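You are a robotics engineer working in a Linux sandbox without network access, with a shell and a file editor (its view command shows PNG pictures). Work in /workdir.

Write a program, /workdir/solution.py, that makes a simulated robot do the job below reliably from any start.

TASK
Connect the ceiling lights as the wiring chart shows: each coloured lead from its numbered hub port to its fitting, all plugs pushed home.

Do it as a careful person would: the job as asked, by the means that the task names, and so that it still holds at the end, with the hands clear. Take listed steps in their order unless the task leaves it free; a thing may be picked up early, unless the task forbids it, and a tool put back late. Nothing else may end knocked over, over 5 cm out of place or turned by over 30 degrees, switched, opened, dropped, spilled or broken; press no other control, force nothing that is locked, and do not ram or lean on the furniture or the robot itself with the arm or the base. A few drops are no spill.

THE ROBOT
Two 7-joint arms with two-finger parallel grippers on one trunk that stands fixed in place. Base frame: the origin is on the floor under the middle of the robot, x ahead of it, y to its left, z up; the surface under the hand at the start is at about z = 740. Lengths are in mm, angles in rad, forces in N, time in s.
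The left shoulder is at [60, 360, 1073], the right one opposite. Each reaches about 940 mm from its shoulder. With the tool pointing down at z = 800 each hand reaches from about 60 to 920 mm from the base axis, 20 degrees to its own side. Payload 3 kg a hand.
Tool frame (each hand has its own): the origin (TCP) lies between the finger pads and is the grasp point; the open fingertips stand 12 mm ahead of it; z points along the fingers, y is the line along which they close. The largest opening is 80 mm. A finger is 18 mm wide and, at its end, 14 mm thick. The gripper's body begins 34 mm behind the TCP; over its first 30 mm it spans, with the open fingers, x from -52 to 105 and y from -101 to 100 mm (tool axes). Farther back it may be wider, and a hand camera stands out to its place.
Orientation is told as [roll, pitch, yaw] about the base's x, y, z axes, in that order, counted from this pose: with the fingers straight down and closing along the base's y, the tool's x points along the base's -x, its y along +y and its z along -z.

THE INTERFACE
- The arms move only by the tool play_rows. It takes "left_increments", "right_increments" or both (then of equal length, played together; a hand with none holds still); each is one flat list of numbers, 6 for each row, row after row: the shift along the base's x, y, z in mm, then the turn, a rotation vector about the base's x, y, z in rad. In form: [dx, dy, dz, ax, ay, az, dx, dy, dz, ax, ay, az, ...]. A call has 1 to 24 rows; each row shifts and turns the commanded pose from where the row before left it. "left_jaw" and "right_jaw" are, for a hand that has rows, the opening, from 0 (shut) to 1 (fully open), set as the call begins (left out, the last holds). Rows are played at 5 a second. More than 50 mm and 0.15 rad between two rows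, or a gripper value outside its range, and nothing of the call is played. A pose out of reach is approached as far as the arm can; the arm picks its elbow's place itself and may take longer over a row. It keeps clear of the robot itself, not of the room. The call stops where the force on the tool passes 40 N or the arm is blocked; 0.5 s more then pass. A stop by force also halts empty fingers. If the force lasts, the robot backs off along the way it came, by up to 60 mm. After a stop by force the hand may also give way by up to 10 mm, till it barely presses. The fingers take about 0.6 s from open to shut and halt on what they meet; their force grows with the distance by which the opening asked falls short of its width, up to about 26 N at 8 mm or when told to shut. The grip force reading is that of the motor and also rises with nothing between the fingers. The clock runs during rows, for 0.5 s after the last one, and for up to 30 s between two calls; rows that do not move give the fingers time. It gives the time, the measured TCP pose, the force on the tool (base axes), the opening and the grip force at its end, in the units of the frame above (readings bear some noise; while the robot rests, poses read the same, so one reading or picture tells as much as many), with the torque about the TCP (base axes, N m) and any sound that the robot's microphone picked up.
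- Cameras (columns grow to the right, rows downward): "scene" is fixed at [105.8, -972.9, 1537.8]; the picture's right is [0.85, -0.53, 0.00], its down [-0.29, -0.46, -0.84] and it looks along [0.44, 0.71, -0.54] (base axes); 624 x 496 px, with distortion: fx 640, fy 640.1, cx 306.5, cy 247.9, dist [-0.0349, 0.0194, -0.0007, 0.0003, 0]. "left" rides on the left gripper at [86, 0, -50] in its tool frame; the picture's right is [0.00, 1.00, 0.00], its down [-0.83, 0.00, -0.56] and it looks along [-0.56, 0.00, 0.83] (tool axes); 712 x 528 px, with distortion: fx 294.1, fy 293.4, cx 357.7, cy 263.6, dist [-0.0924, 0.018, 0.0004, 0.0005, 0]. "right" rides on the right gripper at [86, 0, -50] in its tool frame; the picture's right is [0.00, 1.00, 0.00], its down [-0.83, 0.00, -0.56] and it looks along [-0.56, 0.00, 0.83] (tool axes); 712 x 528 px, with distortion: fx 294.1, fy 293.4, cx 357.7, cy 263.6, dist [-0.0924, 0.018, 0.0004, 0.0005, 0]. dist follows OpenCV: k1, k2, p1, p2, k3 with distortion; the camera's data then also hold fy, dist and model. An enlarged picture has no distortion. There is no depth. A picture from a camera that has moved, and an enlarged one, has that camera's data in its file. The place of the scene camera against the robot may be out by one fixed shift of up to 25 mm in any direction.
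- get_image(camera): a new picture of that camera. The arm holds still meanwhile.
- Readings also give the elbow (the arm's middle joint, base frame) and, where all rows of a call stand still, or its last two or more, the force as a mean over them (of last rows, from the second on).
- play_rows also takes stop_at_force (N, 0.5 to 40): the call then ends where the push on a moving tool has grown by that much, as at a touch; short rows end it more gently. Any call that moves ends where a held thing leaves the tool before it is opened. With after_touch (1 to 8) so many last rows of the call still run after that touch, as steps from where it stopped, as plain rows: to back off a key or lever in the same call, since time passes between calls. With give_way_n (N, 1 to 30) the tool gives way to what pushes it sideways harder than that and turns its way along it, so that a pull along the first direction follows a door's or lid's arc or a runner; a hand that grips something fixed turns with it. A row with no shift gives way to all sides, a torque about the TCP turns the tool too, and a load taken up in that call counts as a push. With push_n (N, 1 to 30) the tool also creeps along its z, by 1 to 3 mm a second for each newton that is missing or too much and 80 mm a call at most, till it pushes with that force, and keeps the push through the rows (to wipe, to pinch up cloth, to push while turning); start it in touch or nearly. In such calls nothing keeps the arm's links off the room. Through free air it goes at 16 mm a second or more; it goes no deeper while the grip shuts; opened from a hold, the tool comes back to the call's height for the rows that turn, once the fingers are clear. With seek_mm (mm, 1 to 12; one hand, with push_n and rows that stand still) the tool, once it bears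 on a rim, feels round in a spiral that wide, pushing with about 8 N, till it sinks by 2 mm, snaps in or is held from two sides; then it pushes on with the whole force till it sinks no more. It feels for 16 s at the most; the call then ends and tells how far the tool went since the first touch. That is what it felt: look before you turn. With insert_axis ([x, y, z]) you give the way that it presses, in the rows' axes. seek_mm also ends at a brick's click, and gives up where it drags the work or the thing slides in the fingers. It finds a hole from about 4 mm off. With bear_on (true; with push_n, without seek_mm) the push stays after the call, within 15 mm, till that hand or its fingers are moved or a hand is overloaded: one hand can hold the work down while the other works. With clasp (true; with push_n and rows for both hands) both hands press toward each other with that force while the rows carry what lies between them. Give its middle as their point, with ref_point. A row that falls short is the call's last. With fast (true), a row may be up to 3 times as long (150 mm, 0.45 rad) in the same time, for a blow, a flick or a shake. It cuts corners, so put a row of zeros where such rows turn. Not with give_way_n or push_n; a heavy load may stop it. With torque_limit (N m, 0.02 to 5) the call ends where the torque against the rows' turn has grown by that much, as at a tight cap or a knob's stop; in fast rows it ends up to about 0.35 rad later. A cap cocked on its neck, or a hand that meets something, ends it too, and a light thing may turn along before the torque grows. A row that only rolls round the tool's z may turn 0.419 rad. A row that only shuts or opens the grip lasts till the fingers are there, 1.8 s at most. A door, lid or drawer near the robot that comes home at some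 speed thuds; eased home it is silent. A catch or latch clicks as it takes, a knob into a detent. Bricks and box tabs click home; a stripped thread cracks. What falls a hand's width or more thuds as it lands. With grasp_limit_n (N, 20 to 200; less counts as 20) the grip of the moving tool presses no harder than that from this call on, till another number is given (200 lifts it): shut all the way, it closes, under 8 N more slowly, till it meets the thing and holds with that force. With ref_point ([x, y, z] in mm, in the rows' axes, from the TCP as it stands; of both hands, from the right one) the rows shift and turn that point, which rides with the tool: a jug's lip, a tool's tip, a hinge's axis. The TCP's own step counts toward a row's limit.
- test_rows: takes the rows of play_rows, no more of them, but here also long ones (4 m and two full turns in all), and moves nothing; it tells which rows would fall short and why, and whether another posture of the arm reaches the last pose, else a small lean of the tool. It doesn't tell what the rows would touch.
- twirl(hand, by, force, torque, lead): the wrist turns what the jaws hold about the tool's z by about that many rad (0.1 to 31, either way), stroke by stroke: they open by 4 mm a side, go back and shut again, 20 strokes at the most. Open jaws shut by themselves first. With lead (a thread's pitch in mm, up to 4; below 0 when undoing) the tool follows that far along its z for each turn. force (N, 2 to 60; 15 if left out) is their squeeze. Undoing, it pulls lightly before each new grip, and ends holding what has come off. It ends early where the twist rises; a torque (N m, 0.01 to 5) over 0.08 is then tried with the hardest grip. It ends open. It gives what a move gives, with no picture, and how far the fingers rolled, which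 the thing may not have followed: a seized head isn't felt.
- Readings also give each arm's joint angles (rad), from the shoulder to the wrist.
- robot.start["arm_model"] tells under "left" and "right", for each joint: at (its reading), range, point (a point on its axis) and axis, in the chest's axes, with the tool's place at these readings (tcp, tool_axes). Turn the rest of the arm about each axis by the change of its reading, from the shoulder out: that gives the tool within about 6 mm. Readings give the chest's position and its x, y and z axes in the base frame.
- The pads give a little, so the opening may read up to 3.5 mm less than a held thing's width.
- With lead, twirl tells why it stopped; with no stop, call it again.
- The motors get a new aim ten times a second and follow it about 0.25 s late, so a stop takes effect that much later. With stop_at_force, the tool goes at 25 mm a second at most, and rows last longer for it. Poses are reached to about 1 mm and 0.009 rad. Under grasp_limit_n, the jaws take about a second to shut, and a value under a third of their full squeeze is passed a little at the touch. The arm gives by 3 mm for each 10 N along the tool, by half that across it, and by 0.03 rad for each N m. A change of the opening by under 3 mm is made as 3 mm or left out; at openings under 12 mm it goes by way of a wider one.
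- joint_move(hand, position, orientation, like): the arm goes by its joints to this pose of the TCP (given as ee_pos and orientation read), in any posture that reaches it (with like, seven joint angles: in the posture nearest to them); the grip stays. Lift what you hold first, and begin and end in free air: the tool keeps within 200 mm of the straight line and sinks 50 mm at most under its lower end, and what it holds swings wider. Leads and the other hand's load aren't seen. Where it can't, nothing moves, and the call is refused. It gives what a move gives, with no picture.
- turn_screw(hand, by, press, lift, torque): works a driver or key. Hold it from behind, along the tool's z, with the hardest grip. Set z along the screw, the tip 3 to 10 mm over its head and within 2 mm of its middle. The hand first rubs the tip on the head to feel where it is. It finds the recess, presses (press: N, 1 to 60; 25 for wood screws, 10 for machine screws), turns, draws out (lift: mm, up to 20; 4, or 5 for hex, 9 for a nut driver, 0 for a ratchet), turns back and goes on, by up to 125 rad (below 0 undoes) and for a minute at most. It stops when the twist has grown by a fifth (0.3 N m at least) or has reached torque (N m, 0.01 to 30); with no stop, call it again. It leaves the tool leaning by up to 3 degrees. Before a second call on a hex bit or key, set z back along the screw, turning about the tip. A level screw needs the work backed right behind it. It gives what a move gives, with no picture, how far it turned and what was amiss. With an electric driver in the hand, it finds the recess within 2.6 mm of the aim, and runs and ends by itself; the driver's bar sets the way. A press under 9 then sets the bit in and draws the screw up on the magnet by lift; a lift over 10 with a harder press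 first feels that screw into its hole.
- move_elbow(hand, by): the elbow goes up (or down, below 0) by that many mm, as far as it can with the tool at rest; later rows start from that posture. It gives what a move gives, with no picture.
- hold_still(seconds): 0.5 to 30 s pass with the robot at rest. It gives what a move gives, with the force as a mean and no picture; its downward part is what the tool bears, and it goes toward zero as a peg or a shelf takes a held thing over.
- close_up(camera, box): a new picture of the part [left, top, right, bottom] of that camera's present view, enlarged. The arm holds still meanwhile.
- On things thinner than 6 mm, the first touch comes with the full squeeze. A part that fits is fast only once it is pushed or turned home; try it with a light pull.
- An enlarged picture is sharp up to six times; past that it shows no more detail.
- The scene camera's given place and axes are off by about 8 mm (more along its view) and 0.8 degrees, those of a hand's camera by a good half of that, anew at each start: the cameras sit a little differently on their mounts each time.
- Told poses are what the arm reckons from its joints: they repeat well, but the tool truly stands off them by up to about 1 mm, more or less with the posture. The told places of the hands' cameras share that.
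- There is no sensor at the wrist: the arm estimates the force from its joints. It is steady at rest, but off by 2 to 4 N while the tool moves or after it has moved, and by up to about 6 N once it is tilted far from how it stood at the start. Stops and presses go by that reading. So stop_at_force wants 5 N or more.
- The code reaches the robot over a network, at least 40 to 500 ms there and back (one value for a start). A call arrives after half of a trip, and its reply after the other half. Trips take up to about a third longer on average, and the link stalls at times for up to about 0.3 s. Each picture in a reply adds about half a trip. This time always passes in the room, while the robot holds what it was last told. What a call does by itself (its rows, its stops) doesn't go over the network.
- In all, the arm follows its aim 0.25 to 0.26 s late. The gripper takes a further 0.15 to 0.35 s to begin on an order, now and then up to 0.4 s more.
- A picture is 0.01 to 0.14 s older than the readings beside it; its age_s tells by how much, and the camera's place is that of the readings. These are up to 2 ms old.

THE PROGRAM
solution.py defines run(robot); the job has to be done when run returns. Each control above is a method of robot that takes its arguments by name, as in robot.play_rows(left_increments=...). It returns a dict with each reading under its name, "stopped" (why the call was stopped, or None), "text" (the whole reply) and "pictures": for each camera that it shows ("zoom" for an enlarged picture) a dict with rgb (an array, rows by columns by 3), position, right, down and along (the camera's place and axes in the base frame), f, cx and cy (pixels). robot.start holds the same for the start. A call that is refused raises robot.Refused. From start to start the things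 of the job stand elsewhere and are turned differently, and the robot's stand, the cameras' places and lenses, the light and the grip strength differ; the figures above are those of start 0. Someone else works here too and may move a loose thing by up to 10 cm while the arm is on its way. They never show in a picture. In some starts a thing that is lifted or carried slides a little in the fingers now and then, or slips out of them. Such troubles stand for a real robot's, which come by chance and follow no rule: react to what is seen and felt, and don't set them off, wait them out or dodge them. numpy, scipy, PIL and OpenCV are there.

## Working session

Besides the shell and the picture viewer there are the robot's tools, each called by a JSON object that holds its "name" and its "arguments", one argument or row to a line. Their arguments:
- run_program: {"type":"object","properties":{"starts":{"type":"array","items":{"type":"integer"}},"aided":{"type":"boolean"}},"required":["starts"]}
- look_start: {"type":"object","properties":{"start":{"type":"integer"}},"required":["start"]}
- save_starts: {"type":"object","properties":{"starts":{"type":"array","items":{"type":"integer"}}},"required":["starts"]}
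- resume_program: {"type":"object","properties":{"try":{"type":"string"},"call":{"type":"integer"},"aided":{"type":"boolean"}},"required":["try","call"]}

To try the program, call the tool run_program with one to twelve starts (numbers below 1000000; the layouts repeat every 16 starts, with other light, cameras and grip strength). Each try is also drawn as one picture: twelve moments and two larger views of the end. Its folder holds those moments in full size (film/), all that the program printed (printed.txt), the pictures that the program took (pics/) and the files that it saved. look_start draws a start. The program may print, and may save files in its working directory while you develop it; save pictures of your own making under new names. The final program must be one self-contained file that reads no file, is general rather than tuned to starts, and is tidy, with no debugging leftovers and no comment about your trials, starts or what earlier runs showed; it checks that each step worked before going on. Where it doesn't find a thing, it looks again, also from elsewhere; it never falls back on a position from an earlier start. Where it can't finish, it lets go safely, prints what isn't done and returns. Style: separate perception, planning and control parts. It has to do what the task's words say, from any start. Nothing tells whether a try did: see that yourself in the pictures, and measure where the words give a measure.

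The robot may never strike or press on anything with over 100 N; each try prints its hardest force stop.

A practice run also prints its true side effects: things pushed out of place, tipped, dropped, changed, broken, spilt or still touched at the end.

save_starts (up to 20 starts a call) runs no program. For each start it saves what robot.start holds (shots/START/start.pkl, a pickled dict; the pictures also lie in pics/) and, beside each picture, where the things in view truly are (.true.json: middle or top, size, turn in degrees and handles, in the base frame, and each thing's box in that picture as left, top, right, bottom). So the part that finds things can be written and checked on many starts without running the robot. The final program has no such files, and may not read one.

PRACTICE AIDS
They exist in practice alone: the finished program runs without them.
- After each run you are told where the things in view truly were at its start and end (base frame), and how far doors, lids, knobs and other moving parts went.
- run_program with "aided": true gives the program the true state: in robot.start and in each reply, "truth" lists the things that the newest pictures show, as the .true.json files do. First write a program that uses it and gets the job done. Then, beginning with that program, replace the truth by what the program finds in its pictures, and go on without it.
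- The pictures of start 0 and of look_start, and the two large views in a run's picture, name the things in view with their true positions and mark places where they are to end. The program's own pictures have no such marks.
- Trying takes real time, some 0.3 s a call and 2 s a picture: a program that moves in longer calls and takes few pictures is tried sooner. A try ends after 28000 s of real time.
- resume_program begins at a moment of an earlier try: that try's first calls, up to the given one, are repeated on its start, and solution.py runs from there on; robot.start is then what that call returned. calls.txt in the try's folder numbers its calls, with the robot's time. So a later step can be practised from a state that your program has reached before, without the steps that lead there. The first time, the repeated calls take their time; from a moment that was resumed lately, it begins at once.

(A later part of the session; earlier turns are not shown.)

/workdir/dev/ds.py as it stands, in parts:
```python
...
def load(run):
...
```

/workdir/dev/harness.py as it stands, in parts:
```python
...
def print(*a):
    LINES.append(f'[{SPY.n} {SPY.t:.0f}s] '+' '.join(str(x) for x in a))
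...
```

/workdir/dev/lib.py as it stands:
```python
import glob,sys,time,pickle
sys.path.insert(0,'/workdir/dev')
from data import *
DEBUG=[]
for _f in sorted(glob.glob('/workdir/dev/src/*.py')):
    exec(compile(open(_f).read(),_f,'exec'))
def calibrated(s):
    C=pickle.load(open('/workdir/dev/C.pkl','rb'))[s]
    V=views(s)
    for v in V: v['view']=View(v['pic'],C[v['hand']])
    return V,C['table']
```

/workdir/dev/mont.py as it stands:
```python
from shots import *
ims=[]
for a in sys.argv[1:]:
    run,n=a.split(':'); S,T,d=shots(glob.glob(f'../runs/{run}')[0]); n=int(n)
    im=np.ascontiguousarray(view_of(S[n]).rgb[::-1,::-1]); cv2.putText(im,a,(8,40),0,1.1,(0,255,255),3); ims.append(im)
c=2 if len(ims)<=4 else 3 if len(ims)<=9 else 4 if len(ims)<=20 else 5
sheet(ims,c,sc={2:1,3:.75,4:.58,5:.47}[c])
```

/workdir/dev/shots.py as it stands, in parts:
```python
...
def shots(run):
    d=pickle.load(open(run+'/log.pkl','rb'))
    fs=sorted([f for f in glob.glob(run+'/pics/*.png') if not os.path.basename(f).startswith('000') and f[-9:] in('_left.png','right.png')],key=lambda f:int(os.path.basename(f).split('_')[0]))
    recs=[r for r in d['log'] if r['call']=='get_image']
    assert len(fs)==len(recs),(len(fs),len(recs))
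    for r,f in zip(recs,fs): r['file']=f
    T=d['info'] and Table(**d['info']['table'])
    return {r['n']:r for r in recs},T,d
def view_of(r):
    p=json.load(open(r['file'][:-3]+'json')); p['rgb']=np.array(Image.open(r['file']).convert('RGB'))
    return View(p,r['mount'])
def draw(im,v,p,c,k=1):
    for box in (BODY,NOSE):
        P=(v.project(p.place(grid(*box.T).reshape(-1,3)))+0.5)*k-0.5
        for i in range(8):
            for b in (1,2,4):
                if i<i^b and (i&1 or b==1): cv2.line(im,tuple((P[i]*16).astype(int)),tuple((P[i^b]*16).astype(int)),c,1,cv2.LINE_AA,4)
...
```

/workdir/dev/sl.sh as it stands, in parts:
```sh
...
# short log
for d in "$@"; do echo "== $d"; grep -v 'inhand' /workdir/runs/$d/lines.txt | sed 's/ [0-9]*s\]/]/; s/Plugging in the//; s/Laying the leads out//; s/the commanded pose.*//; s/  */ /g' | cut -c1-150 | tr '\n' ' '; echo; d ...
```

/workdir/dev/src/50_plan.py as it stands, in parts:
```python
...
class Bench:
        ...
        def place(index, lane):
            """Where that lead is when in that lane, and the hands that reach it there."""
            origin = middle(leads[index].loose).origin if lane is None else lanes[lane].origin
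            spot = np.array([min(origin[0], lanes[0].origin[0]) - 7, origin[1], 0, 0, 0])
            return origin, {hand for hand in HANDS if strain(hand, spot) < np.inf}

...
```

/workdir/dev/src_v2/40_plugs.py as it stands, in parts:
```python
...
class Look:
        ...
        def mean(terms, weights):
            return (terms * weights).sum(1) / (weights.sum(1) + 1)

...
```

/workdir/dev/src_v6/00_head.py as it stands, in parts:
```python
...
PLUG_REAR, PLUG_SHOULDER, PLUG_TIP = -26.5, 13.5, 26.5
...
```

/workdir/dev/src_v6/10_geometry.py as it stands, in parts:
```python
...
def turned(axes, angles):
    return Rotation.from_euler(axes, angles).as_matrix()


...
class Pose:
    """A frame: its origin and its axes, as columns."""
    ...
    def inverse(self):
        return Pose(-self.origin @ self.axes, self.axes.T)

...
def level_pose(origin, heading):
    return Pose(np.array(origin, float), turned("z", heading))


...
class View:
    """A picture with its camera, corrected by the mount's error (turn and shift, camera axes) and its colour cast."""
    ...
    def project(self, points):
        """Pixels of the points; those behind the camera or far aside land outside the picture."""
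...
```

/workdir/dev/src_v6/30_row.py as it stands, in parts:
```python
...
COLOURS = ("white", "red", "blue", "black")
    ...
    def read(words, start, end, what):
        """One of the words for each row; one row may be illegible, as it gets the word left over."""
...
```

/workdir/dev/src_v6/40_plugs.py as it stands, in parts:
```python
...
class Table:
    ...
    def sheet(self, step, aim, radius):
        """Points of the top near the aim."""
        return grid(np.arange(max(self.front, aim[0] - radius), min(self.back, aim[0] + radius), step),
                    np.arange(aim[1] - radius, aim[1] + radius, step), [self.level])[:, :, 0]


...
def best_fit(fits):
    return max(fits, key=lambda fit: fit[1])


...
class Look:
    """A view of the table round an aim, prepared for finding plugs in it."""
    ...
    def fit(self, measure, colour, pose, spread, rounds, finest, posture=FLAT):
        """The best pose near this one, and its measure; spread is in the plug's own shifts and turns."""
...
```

{"name": "run_program", "arguments": {
  "starts": [7,1,13,10],
  "aided": true
}}

```text
start 7: the program ran to its end; ended at 966 s after 447 calls; force stops 0; side effects: none; picture: runs/040_start7/film.png
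truly, at the start (base frame, mm): white lead middle [618.0, -297.0, 744.0]; white plug middle [667.0, -151.0, 749.0], turned -8.0 degrees; white plug middle [610.0, -143.0, 749.0], turned -8.0 degrees; red lead middle [780.0, -379.0, 744.0]; red plug middle [716.0, -250.0, 749.0], turned 85.0 degrees; red plug middle [711.0, -308.0, 749.0], turned 85.0 degrees; blue lead middle [783.0, 407.0, 744.0]; blue plug middle [644.0, 471.0, 749.0], turned 75.0 degrees; blue plug middle [629.0, 415.0, 749.0], turned 75.0 degrees; black lead middle [712.0, 164.0, 744.0]; black plug middle [639.0, 29.0, 749.0], turned 162.0 degrees; black plug middle [694.0, 11.0, 749.0], turned 162.0 degrees
truly, at the end (base frame, mm): white lead middle [612.0, 127.0, 753.0]; white plug middle [761.0, 78.0, 770.0], turned -90.0 degrees; white plug middle [761.0, 182.0, 770.0], turned -90.0 degrees; red lead middle [643.0, 191.0, 759.0]; red plug middle [761.0, 26.0, 770.0], turned -90.0 degrees; red plug middle [761.0, 297.0, 771.0], turned -89.0 degrees; blue lead middle [626.0, -160.0, 759.0]; blue plug middle [761.0, -297.0, 770.0], turned -90.0 degrees; blue plug middle [761.0, -26.0, 770.0], turned -90.0 degrees; black lead middle [612.0, -128.0, 754.0]; black plug middle [761.0, -182.0, 770.0], turned -90.0 degrees; black plug middle [761.0, -78.0, 770.0], turned -90.0 degrees
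cpu 146 seated 8 troubles 1 ALL HOME

start 1: the program ran to its end; ended at 1191 s after 529 calls; force stops 0; side effects: none; picture: runs/040_start1/film.png
truly, at the start (base frame, mm): white lead middle [677.0, -289.0, 744.0]; white plug middle [694.0, -136.0, 749.0], turned 31.0 degrees; white plug middle [645.0, -166.0, 749.0], turned 32.0 degrees; red lead middle [843.0, -299.0, 785.0]; red plug middle [716.0, -315.0, 749.0], turned 109.0 degrees; red plug middle [735.0, -369.0, 749.0], turned 109.0 degrees; blue lead middle [842.0, 385.0, 744.0]; blue plug middle [716.0, 363.0, 749.0], turned 89.0 degrees; blue plug middle [715.0, 305.0, 749.0], turned 89.0 degrees; black lead middle [705.0, 142.0, 744.0]; black plug middle [678.0, -10.0, 749.0], turned -179.0 degrees; black plug middle [736.0, -9.0, 749.0], turned -179.0 degrees
truly, at the end (base frame, mm): white lead middle [626.0, 175.0, 754.0]; white plug middle [761.0, 78.0, 770.0], turned -90.0 degrees; white plug middle [761.0, 182.0, 770.0], turned -90.0 degrees; red lead middle [641.0, 160.0, 782.0]; red plug middle [761.0, 26.0, 770.0], turned -90.0 degrees; red plug middle [761.0, 297.0, 770.0], turned -90.0 degrees; blue lead middle [638.0, -177.0, 760.0]; blue plug middle [761.0, -297.0, 770.0], turned -91.0 degrees; blue plug middle [761.0, -26.0, 770.0], turned -90.0 degrees; black lead middle [612.0, -127.0, 753.0]; black plug middle [761.0, -182.0, 770.0], turned -91.0 degrees; black plug middle [761.0, -78.0, 770.0], turned -90.0 degrees
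cpu 158 seated 8 troubles 2 ALL HOME

start 13: the program ran to its end; ended at 877 s after 416 calls; force stops 0; side effects: none; picture: runs/040_start13/film.png
truly, at the start (base frame, mm): white lead middle [695.0, -292.0, 744.0]; white plug middle [647.0, -145.0, 749.0], turned 29.0 degrees; white plug middle [596.0, -173.0, 749.0], turned 29.0 degrees; red lead middle [801.0, -554.0, 744.0]; red plug middle [656.0, -504.0, 749.0], turned 82.0 degrees; red plug middle [648.0, -561.0, 749.0], turned 82.0 degrees; blue lead middle [803.0, 355.0, 744.0]; blue plug middle [649.0, 347.0, 749.0], turned 104.0 degrees; blue plug middle [663.0, 290.0, 749.0], turned 104.0 degrees; black lead middle [652.0, 184.0, 744.0]; black plug middle [648.0, 36.0, 749.0], turned -170.0 degrees; black plug middle [705.0, 46.0, 749.0], turned -170.0 degrees
truly, at the end (base frame, mm): white lead middle [612.0, 27.0, 753.0]; white plug middle [761.0, -22.0, 770.0], turned -90.0 degrees; white plug middle [761.0, 82.0, 769.0], turned -90.0 degrees; red lead middle [626.0, 61.0, 758.0]; red plug middle [761.0, -74.0, 770.0], turned -90.0 degrees; red plug middle [761.0, 197.0, 770.0], turned -90.0 degrees; blue lead middle [627.0, -260.0, 757.0]; blue plug middle [761.0, -397.0, 770.0], turned -90.0 degrees; blue plug middle [761.0, -126.0, 770.0], turned -90.0 degrees; black lead middle [617.0, -239.0, 753.0]; black plug middle [761.0, -282.0, 770.0], turned -90.0 degrees; black plug middle [761.0, -178.0, 770.0], turned -90.0 degrees
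cpu 128 seated 8 troubles 0 ALL HOME

start 10: the program ran to its end; ended at 1042 s after 447 calls; force stops 0; side effects: none; picture: runs/040_start10/film.png
truly, at the start (base frame, mm): white lead middle [667.0, -258.0, 744.0]; white plug middle [727.0, -114.0, 749.0], turned -7.0 degrees; white plug middle [670.0, -107.0, 749.0], turned -7.0 degrees; red lead middle [798.0, -471.0, 744.0]; red plug middle [675.0, -380.0, 749.0], turned 64.0 degrees; red plug middle [650.0, -432.0, 749.0], turned 64.0 degrees; blue lead middle [799.0, 382.0, 745.0]; blue plug middle [711.0, 316.0, 749.0], turned 97.0 degrees; blue plug middle [718.0, 258.0, 749.0], turned 97.0 degrees; black lead middle [663.0, 251.0, 744.0]; black plug middle [611.0, 134.0, 749.0], turned 141.0 degrees; black plug middle [656.0, 97.0, 749.0], turned 141.0 degrees
truly, at the end (base frame, mm): white lead middle [614.0, 148.0, 753.0]; white plug middle [761.0, 78.0, 770.0], turned -90.0 degrees; white plug middle [761.0, 182.0, 770.0], turned -90.0 degrees; red lead middle [625.0, 163.0, 758.0]; red plug middle [761.0, 26.0, 770.0], turned -92.0 degrees; red plug middle [761.0, 297.0, 770.0], turned -90.0 degrees; blue lead middle [641.0, -187.0, 761.0]; blue plug middle [761.0, -297.0, 770.0], turned -90.0 degrees; blue plug middle [761.0, -26.0, 770.0], turned -90.0 degrees; black lead middle [626.0, -175.0, 753.0]; black plug middle [761.0, -182.0, 770.0], turned -90.0 degrees; black plug middle [761.0, -78.0, 770.0], turned -90.0 degrees
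cpu 155 seated 8 troubles 0 ALL HOME
```

```bash
cd /workdir; cat dev/sl.sh; for s in 7 1 13 10; do echo "== $s"; grep -v "inhand\|check\|!!\|gap .*snap$" runs/040_start$s/lines.txt | sed 's/ [0-9]*s\]/]/; s/Plugging in the//; s/\.[0-9]\+, \([-0-9]*\)\.[0-9], [0-9.]*,/,\1,/' | tr '\n' ' ' | cut -c1-2600; echo; done; cd dev; cat > last.py <<'E'
# pictures before the long leads' insertions
from shots import *
import re
ims=[]
for run in sys.argv[1:]:
    run=glob.glob('../runs/'+run)[0]; S,T,d=shots(run)
    ns=[int(m[1]) for m in (re.match(r'\[(\d+) \d+s\] insert (red|blue) the',l) for l in open(run+'/lines.txt')) if m]
    for n in ns:
        n=max(k for k in S if k<=n)
        im=np.ascontiguousarray(view_of(S[n]).rgb[::-1,::-1]); cv2.putText(im,f'{run[12:]}:{n}',(8,40),0,1.1,(0,255,255),3); ims.append(im)
c=2 if len(ims)<=4 else 3 if len(ims)<=9 else 4 if len(ims)<=20 else 5
sheet(ims,c,sc={2:1,3:.65,4:.5,5:.4}[c])
E
python last.py 040_start7 040_start1 040_start13 040_start10
```

```text
#!/bin/bash
# short log
for d in "$@"; do echo "== $d"; grep -v 'inhand' /workdir/runs/$d/lines.txt | sed 's/ [0-9]*s\]/]/; s/Plugging in the//; s/Laying the leads out//; s/the commanded pose.*//; s/  */ /g' | cut -c1-150 | tr '\n' ' '; echo; done
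== 7
[35] slide black [702,17, 0.0, 0.0] [-25.   9.] [45] carry black x2 [656,31, -1.9, 0.0] [-12.  -4.] [61] slide white [602,-147, 0.0, 0.0] [26. -3.] [72] carry white x2 [651,-154, -1.7, -0.0] [ -7. 347.] [90] carry black x2 [647,28, 0.0, 0.0] [  -2. -221.] [108] slide blue [634,407, 0.0, 0.0] [ 8. 26.] [120] slide red [722,-313, 0.0, 0.3] [ 2. 27.] [129] carry red x2 [718,-265, 3.0, -0.5] [-69. 184.] [147] carry red x2 [646,-79, -3.2, -0.0] [ -2. 437.] [166] carry blue x2 [647,454, -0.3, -0.0] [  -3. -372.] [184] carry blue x2 [644,84, 0.0, 0.0] [   1. -442.] [202] slide white [643,174, 0.0, 0.0] [ -0. -26.] [211] insert white port 1 [636,157, -3.2, -0.4] [109. -79.] [231] insert white the white downlight [659,225, -2.6, -0.4] [ 86. -43.] [252] slide black [646,-171, 0.0, 0.0] [-0. 26.] [261] insert black port 4 [638,-154, 3.2, -0.4] [107.  77.] [281] insert black the black downlight [663,-221, 2.6, -0.4] [82. 40.] [301] slide red [651,339, 0.0, 0.0] [  0. -26.] [310] slide red [642,371, 0.0, 0.0] [ 1. 14.] [319] insert red port 2 [644,321, -3.1, -0.4] [ 101. -296.] [338] slide red [709,323, 0.0, 0.0] [-49. -12.] [347] insert red the exit sign [667,298, -1.7, -0.6] [77. -1.] [360]    gap 11.3 sk 5.2 st 4.3 NOSNAP [367]    gap 11.6 sk 3.4 st 3.1 NOSNAP [377]    REACH row 4 (row 4 joint 5, 6 at its end (1 is at the shoulder); short by 10.0 mm and 0.087 rad) [377]  blue lead: the left arm cannot get there [379]    REACH row 6 (row 6 joint 5, 6 at its end (1 is at the shoulder); short by 17.0 mm and 0.017 rad) [379] UNWIND [383] slide blue [644,-335, 0.0, 0.0] [ 1. 26.] [392] insert blue port 3 [638,-318, 3.2, -0.4] [107. 292.] [410] insert blue the presence sensor [636,-292, 2.1, -0.4] [110.  -4.] [447] All leads are connected. [447] ALL HOME 

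== 1
[35] slide black [678,-2, 0.0, 0.0] [-37.   0.] [45] slide black [736,-2, 0.0, 0.0] [-62.  -1.] [55] carry black x2 [658,-2, -1.7, 0.0] [-14. -25.] [73] slide white [702,-136, 0.0, 0.0] [-23. -14.] [82] carry white x2 [661,-160, -4.1, -0.2] [-15. 353.] [102] carry black x2 [647,-26, 0.0, 0.0] [  -2. -165.] [120] slide blue [727,298, 0.0, 0.3] [ 1. 26.] [132] slide red [727,-310, 0.0, 0.3] [ -6. -13.] [141] slide red [743,-370, -1.6, -0.6] [-13.  12.] [150] carry red x2 [719,-340, 3.4, -0.5] [-70. 259.] [169] carry blue x2 [722,351, -3.1, -0.5] [ -73. -268.] [187] carry blue x2 [647,82, -0.0, 0.0] [  -2. -439.] [204] carry red x2 [643,-81, -3.1, -0.0] [  1. 439.] [223] slide white [649,170, 0.0, 0.0] [  2. -26.] [232] insert white port 1 [642,153, -3.2, -0.4] [103. -75.] [251] insert white the white downlight [709,198, -2.7, -0.4] [ 36. -16.] [265]    gap 10.7 sk 3.4 st 2.8 NOSNAP [278] slide black [644,-169, 0.0, 0.0] [ 0. 26.] [287] insert black port 4 [637,-150, 3.2, -0.4] [108.  73.] [306] insert black the black downlight [661,-221, 2.6, -0.4] [84. 41.] [326] slide red [646,337, 0.0, 0.0] [  3. -26.] [335] insert red port 2 [634,314, -3.0, -0.2] [ 111. -288.] [355] insert red the exit sign [632,313, -2.0, -0.4] [113. -17.] [375] slide blue [649,-335, -1.6, 0.0] [ 0. 38.] [384] insert blue port 3 [644,-305, 3.2, -0.4] [102. 279.] [404] insert blue the presence sensor [684,-291, 2.1, -0.4] [54. -4.] [417]    gap 12.9 sk 11.5 st 11.1 NOSNAP [424]    gap 12.8 sk 5.9 st 5.5 NOSNAP [431]    gap 12.8 sk 9.8 st 8.3 NOSNAP [433]  blue lead: the plug did not go home [442] slide blue [693,-293, 0.0, 0.0] [-13.  -5.] [451] insert blue the presence sensor [677,-282, 1.9, -0.6] [ 61. -13.] [464]    gap 13.2 sk 7.3 st 5.9 NOSNAP [471]    gap 12.8 sk 6.9 st 4.7 NOSNAP [478]    gap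 12.7 sk 4.9 st 3.6 NOSNAP [480]  blue lead: the plug did not go home [488] UNWIND [491] insert blue the presence sensor [693,-285, 2.5, -0.4] [ 52. -10.] [529] All leads are connected. [529] ALL HOME 

== 13
[35] slide white [600,-179, 0.5, 0.0] [24. 13.] [44] carry white x2 [637,-159, 2.0, 0.0] [ 8. 32.] [62] slide black [711,52, 0.0, 0.0] [-26.  -5.] [72] carry black x2 [662,46, 1.7, -0.0] [ -17. -339.] [90] carry white x2 [647,-127, -0.0, 0.0] [ -1. 220.] [109] slide blue [671,287, 0.0, 0.0] [-7. 26.] [118] carry blue x2 [660,334, -3.0, 0.0] [ -14. -352.] [137] slide red [653,-569, 0.0, 0.0] [ 4. 26.] [146] carry red x2 [661,-522, 2.9, 0.0] [-15. 395.] [164] carry red x2 [646,-127, -3.1, -0.0] [ -0. 385.] [183] carry blue x2 [649,-17, -0.0, 0.0] [  -4. -440.] [200] slide white [648,72, 0.0, 0.0] [  0. -26.] [210] insert white port 1 [637,56, 3.1, -0.4] [109. -79.] [230] insert white the white downlight [662,123, -2.6, -0.4] [ 84. -41.] [253] slide black [648,-272, 0.0, 0.0] [-0. 26.] [262] insert black port 4 [638,-254, 3.2, -0.4] [108.  76.] [282] insert black the black downlight [655,-311, 2.6, -0.4] [91. 29.] [302] slide red [647,238, -1.6, 0.0] [ -0. -26.] [311] insert red port 2 [637,220, -3.2, -0.4] [ 109. -295.] [331] insert red the exit sign [636,199, -2.1, -0.4] [111.  -2.] [350] slide blue [647,-436, 0.0, 0.0] [ 0. 26.] [359] insert blue port 3 [638,-419, 3.2, -0.4] [108. 294.] [379] insert blue the presence sensor [635,-392, 2.1, -0.4] [110.  -5.] [416] All leads are connected. [416] ALL HOME 

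== 10
[35] slide black [666,97, 0.0, 0.0] [-21.  17.] [45] carry black x2 [629,129, -2.3, 0.0] [ 16. -47.] [63] slide white [669,-113, 0.0, 0.0] [-26.  -2.] [72] slide white [726,-119, 0.0, 0.3] [-52.   3.] [81] carry white x2 [660,-115, -1.6, -0.0] [-15. 307.] [99] carry black x2 [647,82, -0.0, 0.0] [  -2. -276.] [116] slide red [653,-441, 0.0, 0.0] [12. 23.] [125] carry red x2 [675,-398, 2.7, 0.0] [-30. 316.] [146] slide blue [729,253, 0.0, 0.3] [-2. 26.] [155] carry blue x2 [717,303, -3.0, -0.5] [ -69. -222.] [175] carry blue x2 [647,80, 0.0, 0.0] [  -2. -439.] [192] carry red x2 [646,-83, -3.1, -0.0] [ -2. 440.] [211] slide white [646,171, 0.0, 0.0] [  0. -26.] [220] insert white port 1 [638,154, -3.2, -0.4] [107. -77.] [239] insert white the white downlight [669,220, -2.5, -0.4] [ 76. -39.] [259] slide black [648,-172, 0.0, 0.0] [ 0. 26.] [268] insert black port 4 [640,-151, 3.1, -0.4] [105.  74.] [288] insert black the black downlight [698,-203, 2.4, -0.4] [47. 21.] [309] slide red [645,337, 0.0, 0.0] [ -0. -26.] [318] insert red port 2 [636,318, -3.2, -0.4] [ 109. -293.] [337] insert red the exit sign [639,316, -2.2, -0.4] [106. -20.] [356] slide blue [651,-338, 0.0, 0.0] [ 0. 26.] [365] slide blue [641,-368, 0.0, 0.0] [  0. -14.] [374] insert blue port 3 [644,-320, 3.2, -0.4] [101. 294.] [393] slide blue [705,-327, 0.0, 0.0] [-38.   3.] [402] insert blue the presence sensor [667,-312, 1.6, -0.4] [78. 15.] [415]    gap 11.2 sk 2.0 st 1.1 NOSNAP [447] All leads are connected. [447] ALL HOME 
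```

View /workdir/v/m.png

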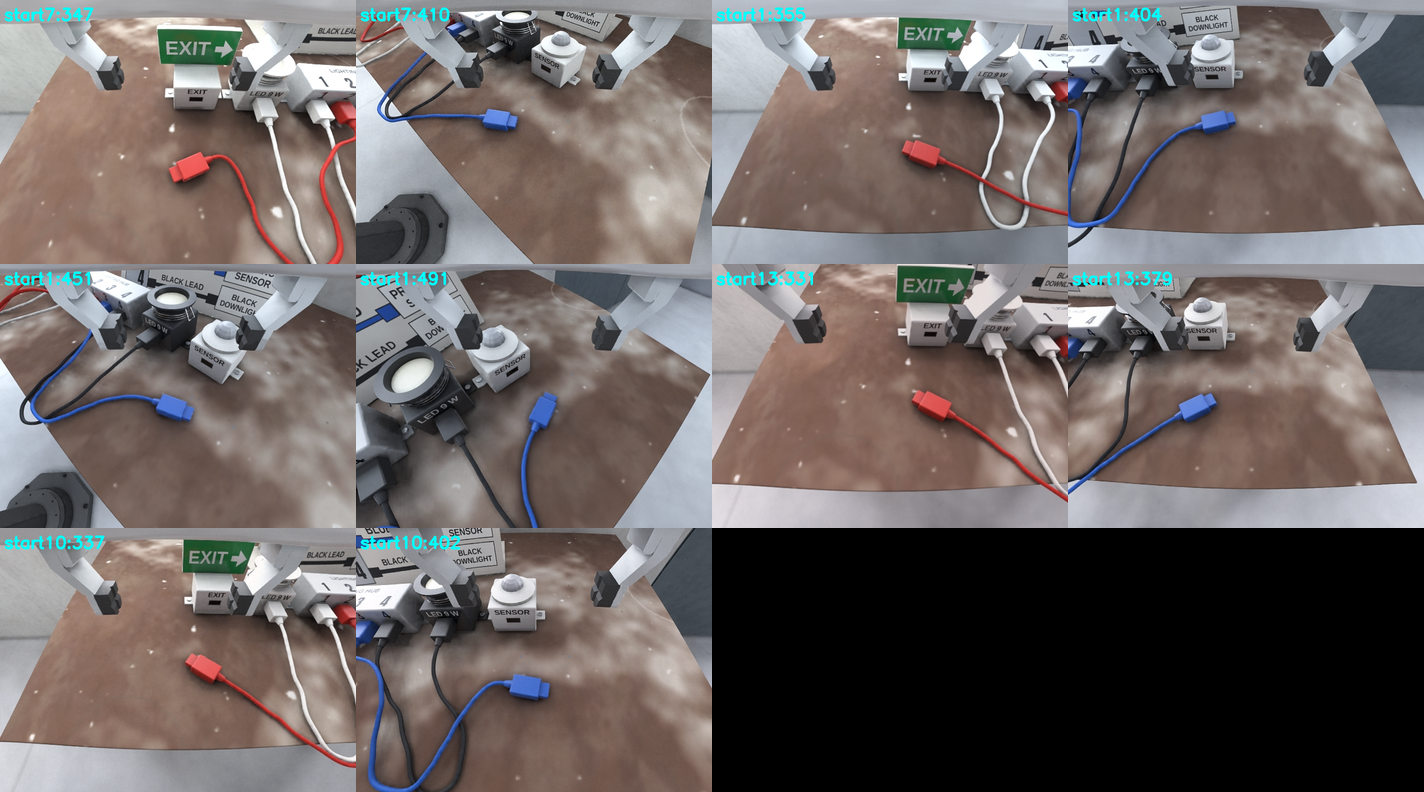

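```bash
cd /workdir; grep inhand runs/040_start1/lines.txt | tail -7; grep inhand runs/040_start7/lines.txt | sed -n 6,8p; cat > dev/held.py <<'E'
import pickle,sys,numpy as np
d=pickle.load(open('/workdir/runs/'+sys.argv[1]+'/log.pkl','rb')); a,b=map(int,sys.argv[2].split('-'))
for r in d['log']:
    if a<=r['n']<=b:
        if r['call']=='get_image':
            t=min((t for t in r['truth'] if 'plug' in t['name']),key=lambda t:np.linalg.norm(np.array(t['centre'])-r['pose'][0]))
            print(r['n'],'img',t['name'],t['centre'],t['yaw'],t['tilt'],t.get('size'),t.get('foot_top_z'))
        elif r['call']=='play_rows': print(r['n'],*[k[:4] for k in r['args'] if 'jaw' not in k and 'axis' not in k],r['ee_pos'],r['orientation'],r['force'],r['opening'],'j56',r['joints'][4:6])
E
python dev/held.py 040_start1 409-432; cd dev; python mont.py 040_start1:414 040_start1:421 040_start1:461 040_start7:357
```

```text
[413 931s]    inhand fit ([3.3, -0.3, 2.0], -6) 1.72 true ([4.0, 0.0, 0.3], 0)
[420 958s]    inhand fit ([-1.6, -0.4, -3.5], 8) 1.75 true ([-1.1, -0.9, -5.0], 13)
[427 973s]    inhand fit ([0.3, 0.1, 1.6], -4) 1.74 true ([1.1, 0.2, -0.1], 3)
[460 1047s]    inhand fit ([0.2, -0.8, 1.3], -7) 1.7 true ([1.8, -0.9, -0.9], 0)
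[467 1067s]    inhand fit ([-0.9, 0.6, -0.2], 1) 1.65 true ([-0.1, 0.6, -1.4], 8)
[474 1087s]    inhand fit ([-1.0, -0.6, 0.6], 1) 1.67 true ([0.4, -0.5, -1.0], 6)
[501 1147s]    inhand fit ([8.3, -1.7, -0.0], 1) 1.78 true ([9.3, -1.6, -0.8], 0)
[356 793s]    inhand fit ([5.2, -0.2, 1.7], -7) 1.7 true ([5.7, -0.1, 0.0], 0)
[363 809s]    inhand fit ([-0.9, 0.5, 0.3], 2) 1.74 true ([-0.3, 0.3, -1.3], 6)
[370 822s]    inhand fit ([0.2, 0.1, 0.2], 0) 1.74 true ([0.6, 0.4, -1.4], 2)
409 stop [683.7, -292.0, 759.1] [0.002, 0.45, 2.093] [0.1, 0.7, -0.9] 45.9 j56 [-1.175, 0.688]
410 [683.6, -291.6, 759.1] [-0.004, 0.447, 2.086] [-0.5, 0.6, -1.2] 27.4 j56 [-1.173, 0.684]
411 [683.2, -291.3, 790.0] [0.007, 0.445, 2.091] [0.1, -1.6, -0.6] 27.4 j56 [-1.114, 0.717]
412 [693.0, -296.0, 781.3] [-0.003, 0.453, 3.138] [1.6, 0.4, 0.3] 27.4 j56 [-1.482, 0.183]
413 img blue plug [719.0, -296.0, 772.0] -91.0 90 [28.0, 18.0, 53.0] [763.0, 781.0]
414 [717.9, -294.8, 781.2] [-0.002, 0.346, -3.138] [-0.8, 1.2, -0.8] 27.4 j56 [-1.161, 0.347]
415 stop [723.2, -295.1, 781.1] [0.0, 0.346, -3.138] [-1.0, 0.6, -0.1] 27.4 j56 [-1.15, 0.356]
416 push seek [724.6, -297.0, 776.5] [-0.003, 0.344, 3.135] [-7.5, -1.9, 0.5] 27.2 j56 [-1.138, 0.349]
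417 push [725.0, -296.2, 776.2] [-0.003, 0.335, 3.138] [-25.2, -1.7, 6.5] 27.2 j56 [-1.124, 0.363]
418 [698.8, -294.1, 782.3] [0.0, 0.36, -3.14] [-0.8, 1.1, 0.8] 27.2 j56 [-1.206, 0.286]
419 [691.7, -295.0, 781.1] [-0.005, 0.351, 3.142] [-0.9, 1.0, -1.6] 27.2 j56 [-1.204, 0.281]
420 img blue plug [715.0, -296.0, 766.0] -90.0 77 [28.0, 18.0, 53.0] [751.0, 781.0]
421 [717.0, -294.7, 781.1] [0.0, 0.485, 3.136] [0.4, -0.2, 0.4] 27.2 j56 [-1.459, 0.161]
422 stop [723.3, -294.9, 781.9] [0.0, 0.485, 3.136] [-0.8, 0.6, -0.6] 27.2 j56 [-1.428, 0.171]
423 push seek [730.2, -295.3, 783.8] [-0.012, 0.463, 3.121] [-2.1, 1.2, -0.4] 27.2 j56 [-1.328, 0.204]
424 push [730.6, -295.3, 783.8] [-0.009, 0.454, 3.122] [-25.0, 0.3, 3.9] 27.2 j56 [-1.306, 0.218]
425 [698.3, -294.7, 782.1] [0.0, 0.492, 3.14] [-0.9, 0.6, 0.9] 27.2 j56 [-1.562, 0.122]
426 [691.5, -294.7, 781.4] [0.0, 0.492, -3.136] [0.9, 1.3, 0.6] 27.2 j56 [-1.599, 0.113]
427 img blue plug [717.0, -295.0, 771.0] -90.0 87 [28.0, 18.0, 53.0] [760.0, 781.0]
428 [717.3, -294.8, 781.0] [0.0, 0.417, 3.136] [-0.9, 0.9, 0.2] 27.2 j56 [-1.255, 0.227]
429 stop [723.7, -294.6, 781.4] [0.0, 0.419, 3.138] [0.8, 0.0, -0.7] 27.2 j56 [-1.236, 0.237]
430 push seek [726.7, -292.2, 787.5] [0.021, 0.384, 3.115] [-5.8, -8.2, -4.3] 27.4 j56 [-1.154, 0.309]
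431 push [728.2, -291.3, 789.7] [0.019, 0.381, 3.112] [-24.0, -9.4, 3.2] 27.7 j56 [-1.14, 0.319]
432 [698.9, -289.6, 782.9] [-0.005, 0.435, -3.126] [-0.4, 1.4, 0.3] 27.7 j56 [-1.325, 0.161]Traceback (most recent call last):
  File "/workdir/dev/mont.py", line 5, in <module>
    im=np.ascontiguousarray(view_of(S[n]).rgb[::-1,::-1]); cv2.putText(im,a,(8,40),0,1.1,(0,255,255),3); ims.append(im)
                                    ~^^^
KeyError: 414
```

```bash
cd /workdir/dev; cat > hd.py <<'E'
from shots import *
import re
D=[]
for run in sorted(glob.glob('../runs/02[4-9]_*')+glob.glob('../runs/030_*')+glob.glob('../runs/04*')):
    try: S,T,d=shots(run)
    except Exception: continue
    last=None
    for r in d['log']:
        if r['call']=='inhand' and r['n'] in S and S[r['n']].get('truth') and 'cast' in S[r['n']]:
            s=S[r['n']]; prior=Pose(*r['prior'])
            t=min((t for t in s['truth'] if t['name']==r['colour']+' plug'),key=lambda t:np.linalg.norm(np.array(t['centre'])-prior.origin))
            tp=Pose(np.array(t['centre'],float),turned('yz',[-np.radians(t['tilt']-90),np.radians(t['yaw']+90)]))
            first=last is None or r['n']-last>9; last=r['n']
            p=json.load(open(s['file'][:-3]+'json')); p['rgb']=np.array(Image.open(s['file']).convert('RGB'))
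            D.append(dict(run=run[8:],n=r['n'],hand=s['hand'],colour=r['colour'],prior=r['prior'],fit=r['fit'],true=(tp.origin,tp.axes),tool=s['pose'],first=first,pic=p,mount=s['mount'],cast=s['cast'],table=d['info']['table']))
pickle.dump(D,open('/tmp/hd.pkl','wb')); print(len(D))
E
python hd.py; cat > hd2.py <<'E'
from shots import *
D=pickle.load(open('/tmp/hd.pkl','rb'))
def errs(p,t):
    d=t.inverse()@p; return np.r_[d.place((PLUG_TIP,0,0))-(PLUG_TIP,0,0),np.degrees(d.pitch)]
if __name__=='__main__':
  for c in COLOURS:
    for far in (0,1):
        E=[e for e in D if e['colour']==c and (((Pose(*e['true']).inverse().place(e['tool'][0]))[0]<-18.5)==far)]
        if not E: continue
        F=np.array([errs(Pose(*e['fit']),Pose(*e['true'])) for e in E])
        print(c,'far' if far else 'near',len(E),'fit mean',F.mean(0),'sd',F.std(0),'max',abs(F).max(0))
  E=[e for e in D if e['first']]
  P=np.array([errs(Pose(*e['prior']),Pose(*e['true'])) for e in E])
  print('prior',len(E),'median',np.median(P,0),'p80',np.percentile(abs(P),80,axis=0),'p90',np.percentile(abs(P),90,axis=0))
  for e,p in zip(E,P):
    if abs(p[2])>2.5 or abs(p[3])>4: print(e['run'],e['n'],e['colour'],'prior',p,'fit',errs(Pose(*e['fit']),Pose(*e['true'])))
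E
python hd2.py
```

```text
194
white near 47 fit mean [-0.01  0.24 -1.94 -3.16] sd [0.68 0.93 1.16 1.45] max [1.56 2.71 3.75 5.32]
white far 1 fit mean [ 0.8   0.34 -1.27 -2.02] sd [0. 0. 0. 0.] max [0.8  0.34 1.27 2.02]
red near 45 fit mean [-0.03  0.42 -0.13 -0.73] sd [0.74 1.01 1.21 1.52] max [1.72 2.82 4.38 5.79]
red far 3 fit mean [-0.7  -0.61  3.66  4.5 ] sd [0.16 0.27 1.   1.99] max [0.83 0.84 5.03 7.2 ]
blue near 48 fit mean [ 0.05  0.22  0.75 -0.23] sd [0.66 0.92 1.96 2.28] max [1.5  2.73 6.65 6.66]
blue far 7 fit mean [-1.21  0.26  3.89  5.28] sd [0.33 0.27 1.48 2.49] max [1.76 0.73 5.46 7.19]
black near 40 fit mean [-0.31  0.21 -0.77 -1.34] sd [0.68 0.89 1.4  1.33] max [1.96 2.56 5.19 6.04]
black far 3 fit mean [-0.92  0.35  0.72  1.88] sd [0.45 0.57 2.01 2.49] max [1.51 0.79 2.92 4.25]
prior 172 median [0.06 0.12 0.42 0.  ] p80 [1.12 0.85 1.33 0.71] p90 [1.78 1.15 1.65 1.17]
028_start39 283 red prior [-0.55 -0.26  1.12  4.34] fit [-0.57  1.89  4.38  5.79]
028_start39 319 black prior [-0.95  1.92 -3.1  -4.89] fit [-1.23  0.67 -2.76 -2.23]
028_start39 338 black prior [ -0.94   1.15  -3.84 -16.  ] fit [-1.06  0.27 -3.18 -2.81]
029_start43 262 blue prior [1.1  1.02 2.57 0.  ] fit [ 0.98  1.07  0.77 -0.97]
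029_start46 312 white prior [-0.2   0.68 -3.1  -5.17] fit [-0.23  1.01 -1.22 -1.19]
029_start65 277 red prior [-0.93 -0.77 -2.81 -4.89] fit [-0.61 -0.3  -0.17 -0.88]
030_start58 430 black prior [-1.01  0.37 -3.38 -4.17] fit [-1.49  0.08 -1.31 -1.83]
040_start1 345 red prior [-2.12 -0.54 -3.72 -5.83] fit [ 0.47 -1.28  0.35 -1.29]
```

```bash
cd /workdir/dev; cat > hd3.py <<'E'
from hd2 import *
ims=[]
for a in sys.argv[1:]:
    run,n=a.split(':'); e=next(e for e in D if e['run']==run and e['n']==int(n))
    v=View(e['pic'],e['mount'],e['cast']); k=4
    c=v.project(Pose(*e['true']).origin).round().astype(int)
    for p,col in ((None,None),(Pose(*e['true']),(0,255,0)),(Pose(*e['fit']),(255,255,0))):
        im=cv2.resize(v.rgb,None,fx=k,fy=k,interpolation=cv2.INTER_CUBIC)
        if p: draw(im,v,p,col,k)
        ims.append(np.ascontiguousarray(im[(c[1]-80)*k:(c[1]+70)*k,(c[0]-65)*k:(c[0]+65)*k][::-1,::-1]))
sheet(ims,3,sc=0.9)
E
python hd3.py 040_start1:413 030_start58:334
```

```text
(no output)
```

View /workdir/v/m.png

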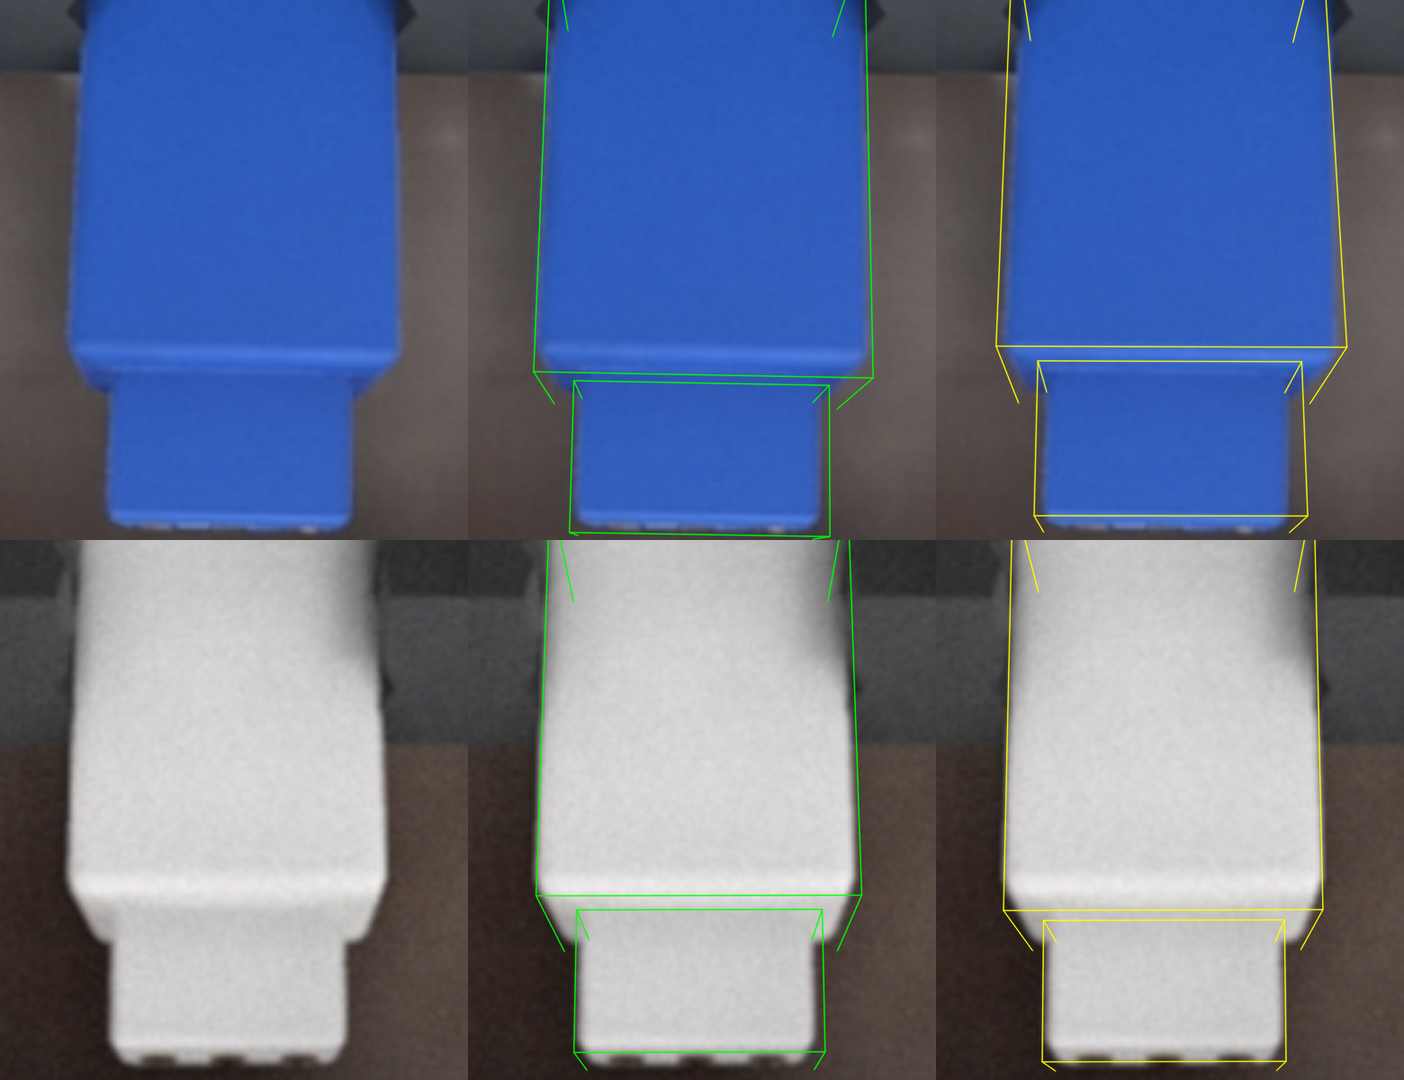

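```bash
cd /workdir/dev; cat > hd4.py <<'E'
from hd2 import *
import re
R=[]
for e in D:
    v=View(e['pic'],e['mount'],e['cast']); prior,fit,true=(Pose(*e[k]) for k in('prior','fit','true'))
    look=Look(v,Table(**e['table']),e['tool'][0])
    _,sfull=look.fit(look.held_likeness,e['colour'],fit,(0.01,)*3+(0,0,0),2,0.4)
    r,sres=best_fit(look.fit(look.held_likeness,e['colour'],prior@level_pose((dx,0,0),0),(2.5,0.6,0,0,0,0),8,0.4) for dx in (0,6))
    ends=[(PLUG_TIP,0,0),(PLUG_REAR,0,0)]
    usefit=np.linalg.norm(fit.place(ends)-prior.place(ends),axis=1).max()>(3 if e['first'] else 0)
    L=open('../runs/'+e['run']+'/lines.txt').read().split('\n')
    g=next((l for l in L if ' gap ' in l and e['n']<int(l[1:].split()[0])<e['n']+7),None)
    R.append(dict(id=e['run']+':'+str(e['n']),c=e['colour'],first=e['first'],usefit=usefit,ok=g and g.strip().endswith(' snap'),g=g and g.split('gap')[1],d=sfull-sres,prior=errs(prior,true),fit=errs(fit,true),res=errs(r,true)))
pickle.dump(R,open('/tmp/hd4.pkl','wb'))
for uf in (0,1):
    E=[r for r in R if r['first'] and r['usefit']==uf and r['g']]; print('usefit',uf,len(E),'failed',sum(not r['ok'] for r in E))
print('failed')
for r in R:
    if r['g'] and not r['ok']: print(r['id'],r['c'],int(r['first']),'fit' if r['usefit'] else 'prior',r['fit'] if r['usefit'] else r['prior'],r['g'])
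print('score gains')
for r in sorted(R,key=lambda r:-r['d'])[:26]: print(r['id'],r['c'],int(r['first']),round(r['d'],3),'res',r['res'],'fit',r['fit'])
F=np.array([r['res'] for r in R if r['first']]); print('res mean',F.mean(0),'sd',F.std(0))
F=np.array([r['prior'] for r in R if r['first']]); print('prior mean',F.mean(0),'sd',F.std(0))
E
python hd4.py
```

```text
usefit 0 135 failed 5
usefit 1 37 failed 13
failed
027_start33:12 red 1 prior [-0.68 -0.49  1.39  1.17]  10.9 1 4.1  0 3.2 
028_start36:239 blue 1 fit [ 0.08 -0.85  6.65  6.66]  10.6 1 4.0  0 3.5 
028_start39:219 blue 1 fit [-0.02  0.26  4.92  5.95]  11.6 1 5.4  0 5.1 
028_start39:283 red 1 fit [-0.57  1.89  4.38  5.79]  12.3 1 5.9  0 5.6 
028_start41:203 blue 1 fit [ 0.28 -0.39  4.81  4.79]  11.9 1 5.0  0 4.7 
028_start41:229 blue 1 fit [ 0.52 -0.49  6.23  5.42]  11.9 1 5.5  0 5.3 
029_start45:218 red 1 fit [1.09 2.57 3.39 4.22]  10.8 1 3.3  0 2.8 
029_start65:241 blue 1 prior [0.52 1.17 0.51 0.23]  9.7 1 2.4  0 2.0 
029_start65:375 black 1 fit [1.29 0.73 5.19 6.04]  10.7 1 4.8  0 4.4 
030_start55:307 white 1 prior [ 0.66  0.31 -2.32 -1.88]  11.4 0 11.2  1 1.5 
030_start55:333 white 1 fit [ 0.58 -0.32 -2.64 -4.98]  10.7 0 10.5  1 -1.3 
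030_start58:298 blue 1 prior [-0.02  0.81  1.14  2.11]  10.3 0 9.8  1 3.9 
030_start58:334 white 1 fit [-0.01 -0.32 -2.87 -4.23]  11.4 0 11.3  1 1.1 
030_start58:340 white 0 fit [ 0.21  0.32 -3.01 -4.77]  11.7 0 11.6  1 2.2 
030_start58:346 white 0 fit [ 0.06 -0.14 -2.78 -4.62]  11.9 0 11.8  1 3.1 
040_start1:261 white 1 prior [-2.78  0.89 -0.14  0.17]  10.7 sk 3.4 st 2.8 NOSNAP
040_start1:413 blue 1 fit [-0.86  0.09  4.51  6.03]  12.9 sk 11.5 st 11.1 NOSNAP
040_start1:420 blue 0 fit [-0.98  0.54  3.76  5.23]  12.8 sk 5.9 st 5.5 NOSNAP
040_start1:427 blue 0 fit [-1.1   0.07  4.9   6.97]  12.8 sk 9.8 st 8.3 NOSNAP
040_start1:460 blue 1 fit [-1.76  0.32  5.46  7.01]  13.2 sk 7.3 st 5.9 NOSNAP
040_start1:467 blue 0 fit [-1.15  0.16  4.38  7.19]  12.8 sk 6.9 st 4.7 NOSNAP
040_start1:474 blue 0 fit [-1.66 -0.11  3.68  5.  ]  12.7 sk 4.9 st 3.6 NOSNAP
040_start10:411 blue 1 fit [ 0.78 -0.68  4.49  2.97]  11.2 sk 2.0 st 1.1 NOSNAP
040_start7:356 red 1 fit [-0.79 -0.84  5.03  7.2 ]  11.3 sk 5.2 st 4.3 NOSNAP
040_start7:363 red 0 fit [-0.83 -0.22  3.3   3.87]  11.6 sk 3.4 st 3.1 NOSNAP
score gains
028_start39:338 black 1 0.335 res [ -0.53   0.53  -3.96 -16.  ] fit [-1.06  0.27 -3.18 -2.81]
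040_start1:420 blue 0 0.252 res [-1.76  0.44 10.92 13.19] fit [-0.98  0.54  3.76  5.23]
028_start39:226 blue 0 0.209 res [1.3  0.55 4.83 5.16] fit [ 0.    0.59  0.41 -0.09]
029_start45:225 red 0 0.186 res [2.14 2.9  3.47 4.04] fit [ 1.1   2.82 -0.65 -0.7 ]
029_start65:346 white 1 0.172 res [ 0.03 -0.12  2.24 -1.06] fit [-0.65  0.09 -0.52 -1.19]
030_start55:218 red 1 0.162 res [0.95 0.69 0.25 3.71] fit [ 0.76  0.78 -0.32 -0.89]
028_start36:246 blue 0 0.145 res [ 0.64 -0.9   5.53  6.3 ] fit [ 0.   -0.94  0.52 -0.07]
028_start41:210 blue 0 0.144 res [0.66 0.19 4.55 5.24] fit [-0.    0.2   0.92 -0.34]
028_start41:236 blue 0 0.134 res [ 0.8  -1.14  6.58  6.15] fit [ 0.32 -1.07  1.77 -0.5 ]
028_start37:310 black 1 0.107 res [ 0.62 -0.49  0.25 -0.06] fit [-0.39 -0.44 -2.35 -1.85]
040_start1:345 red 1 0.107 res [-2.95 -1.05 -3.63 -5.83] fit [ 0.47 -1.28  0.35 -1.29]
028_start39:319 black 1 0.104 res [-1.38  0.57 -3.06 -4.89] fit [-1.23  0.67 -2.76 -2.23]
028_start39:283 red 1 0.103 res [-0.2   1.78  1.15  4.34] fit [-0.57  1.89  4.38  5.79]
030_start63:277 black 1 0.1 res [0.76 0.73 0.79 0.11] fit [-0.05  0.66 -1.17 -1.7 ]
029_start46:362 black 1 0.089 res [-0.51 -0.71 -1.32 -3.77] fit [-0.28 -0.81 -0.34 -1.  ]
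029_start43:312 black 1 0.088 res [1.33 0.31 1.27 0.  ] fit [ 0.56  0.32 -0.59 -1.12]
029_start65:277 red 1 0.082 res [-1.22 -0.3  -2.79 -4.89] fit [-0.61 -0.3  -0.17 -0.88]
027_start33:20 red 0 0.081 res [-0.08 -0.74  0.55  0.83] fit [-0.4  -0.8   0.02 -1.41]
027_start33:12 red 1 0.077 res [0.83 0.28 1.42 1.17] fit [-0.58  0.37 -0.66 -1.86]
029_start46:312 white 1 0.071 res [-0.25  0.98 -3.1  -5.17] fit [-0.23  1.01 -1.22 -1.19]
040_start1:297 black 1 0.066 res [-1.13 -0.53  1.33  0.4 ] fit [-1.96 -0.45 -1.91 -2.01]
030_start63:176 blue 1 0.064 res [0.67 0.91 1.51 2.34] fit [0.39 0.88 4.12 4.12]
029_start65:296 red 1 0.062 res [2.19 0.05 1.51 1.17] fit [ 0.69  0.07 -0.63 -1.18]
028_start39:290 red 0 0.062 res [0.23 1.31 2.87 4.19] fit [ 0.12  1.59 -0.07 -0.76]
028_start34:205 blue 1 0.061 res [-0.7   0.13  0.86  0.71] fit [-0.51  0.2   1.8  -0.47]
030_start58:430 black 1 0.058 res [-2.01  0.15 -3.31 -4.17] fit [-1.49  0.08 -1.31 -1.83]
res mean [ 0.08  0.29  0.31 -0.24] sd [0.77 0.92 1.08 1.71]
prior mean [-0.03  0.11  0.31 -0.24] sd [1.36 0.67 1.08 1.71]
```

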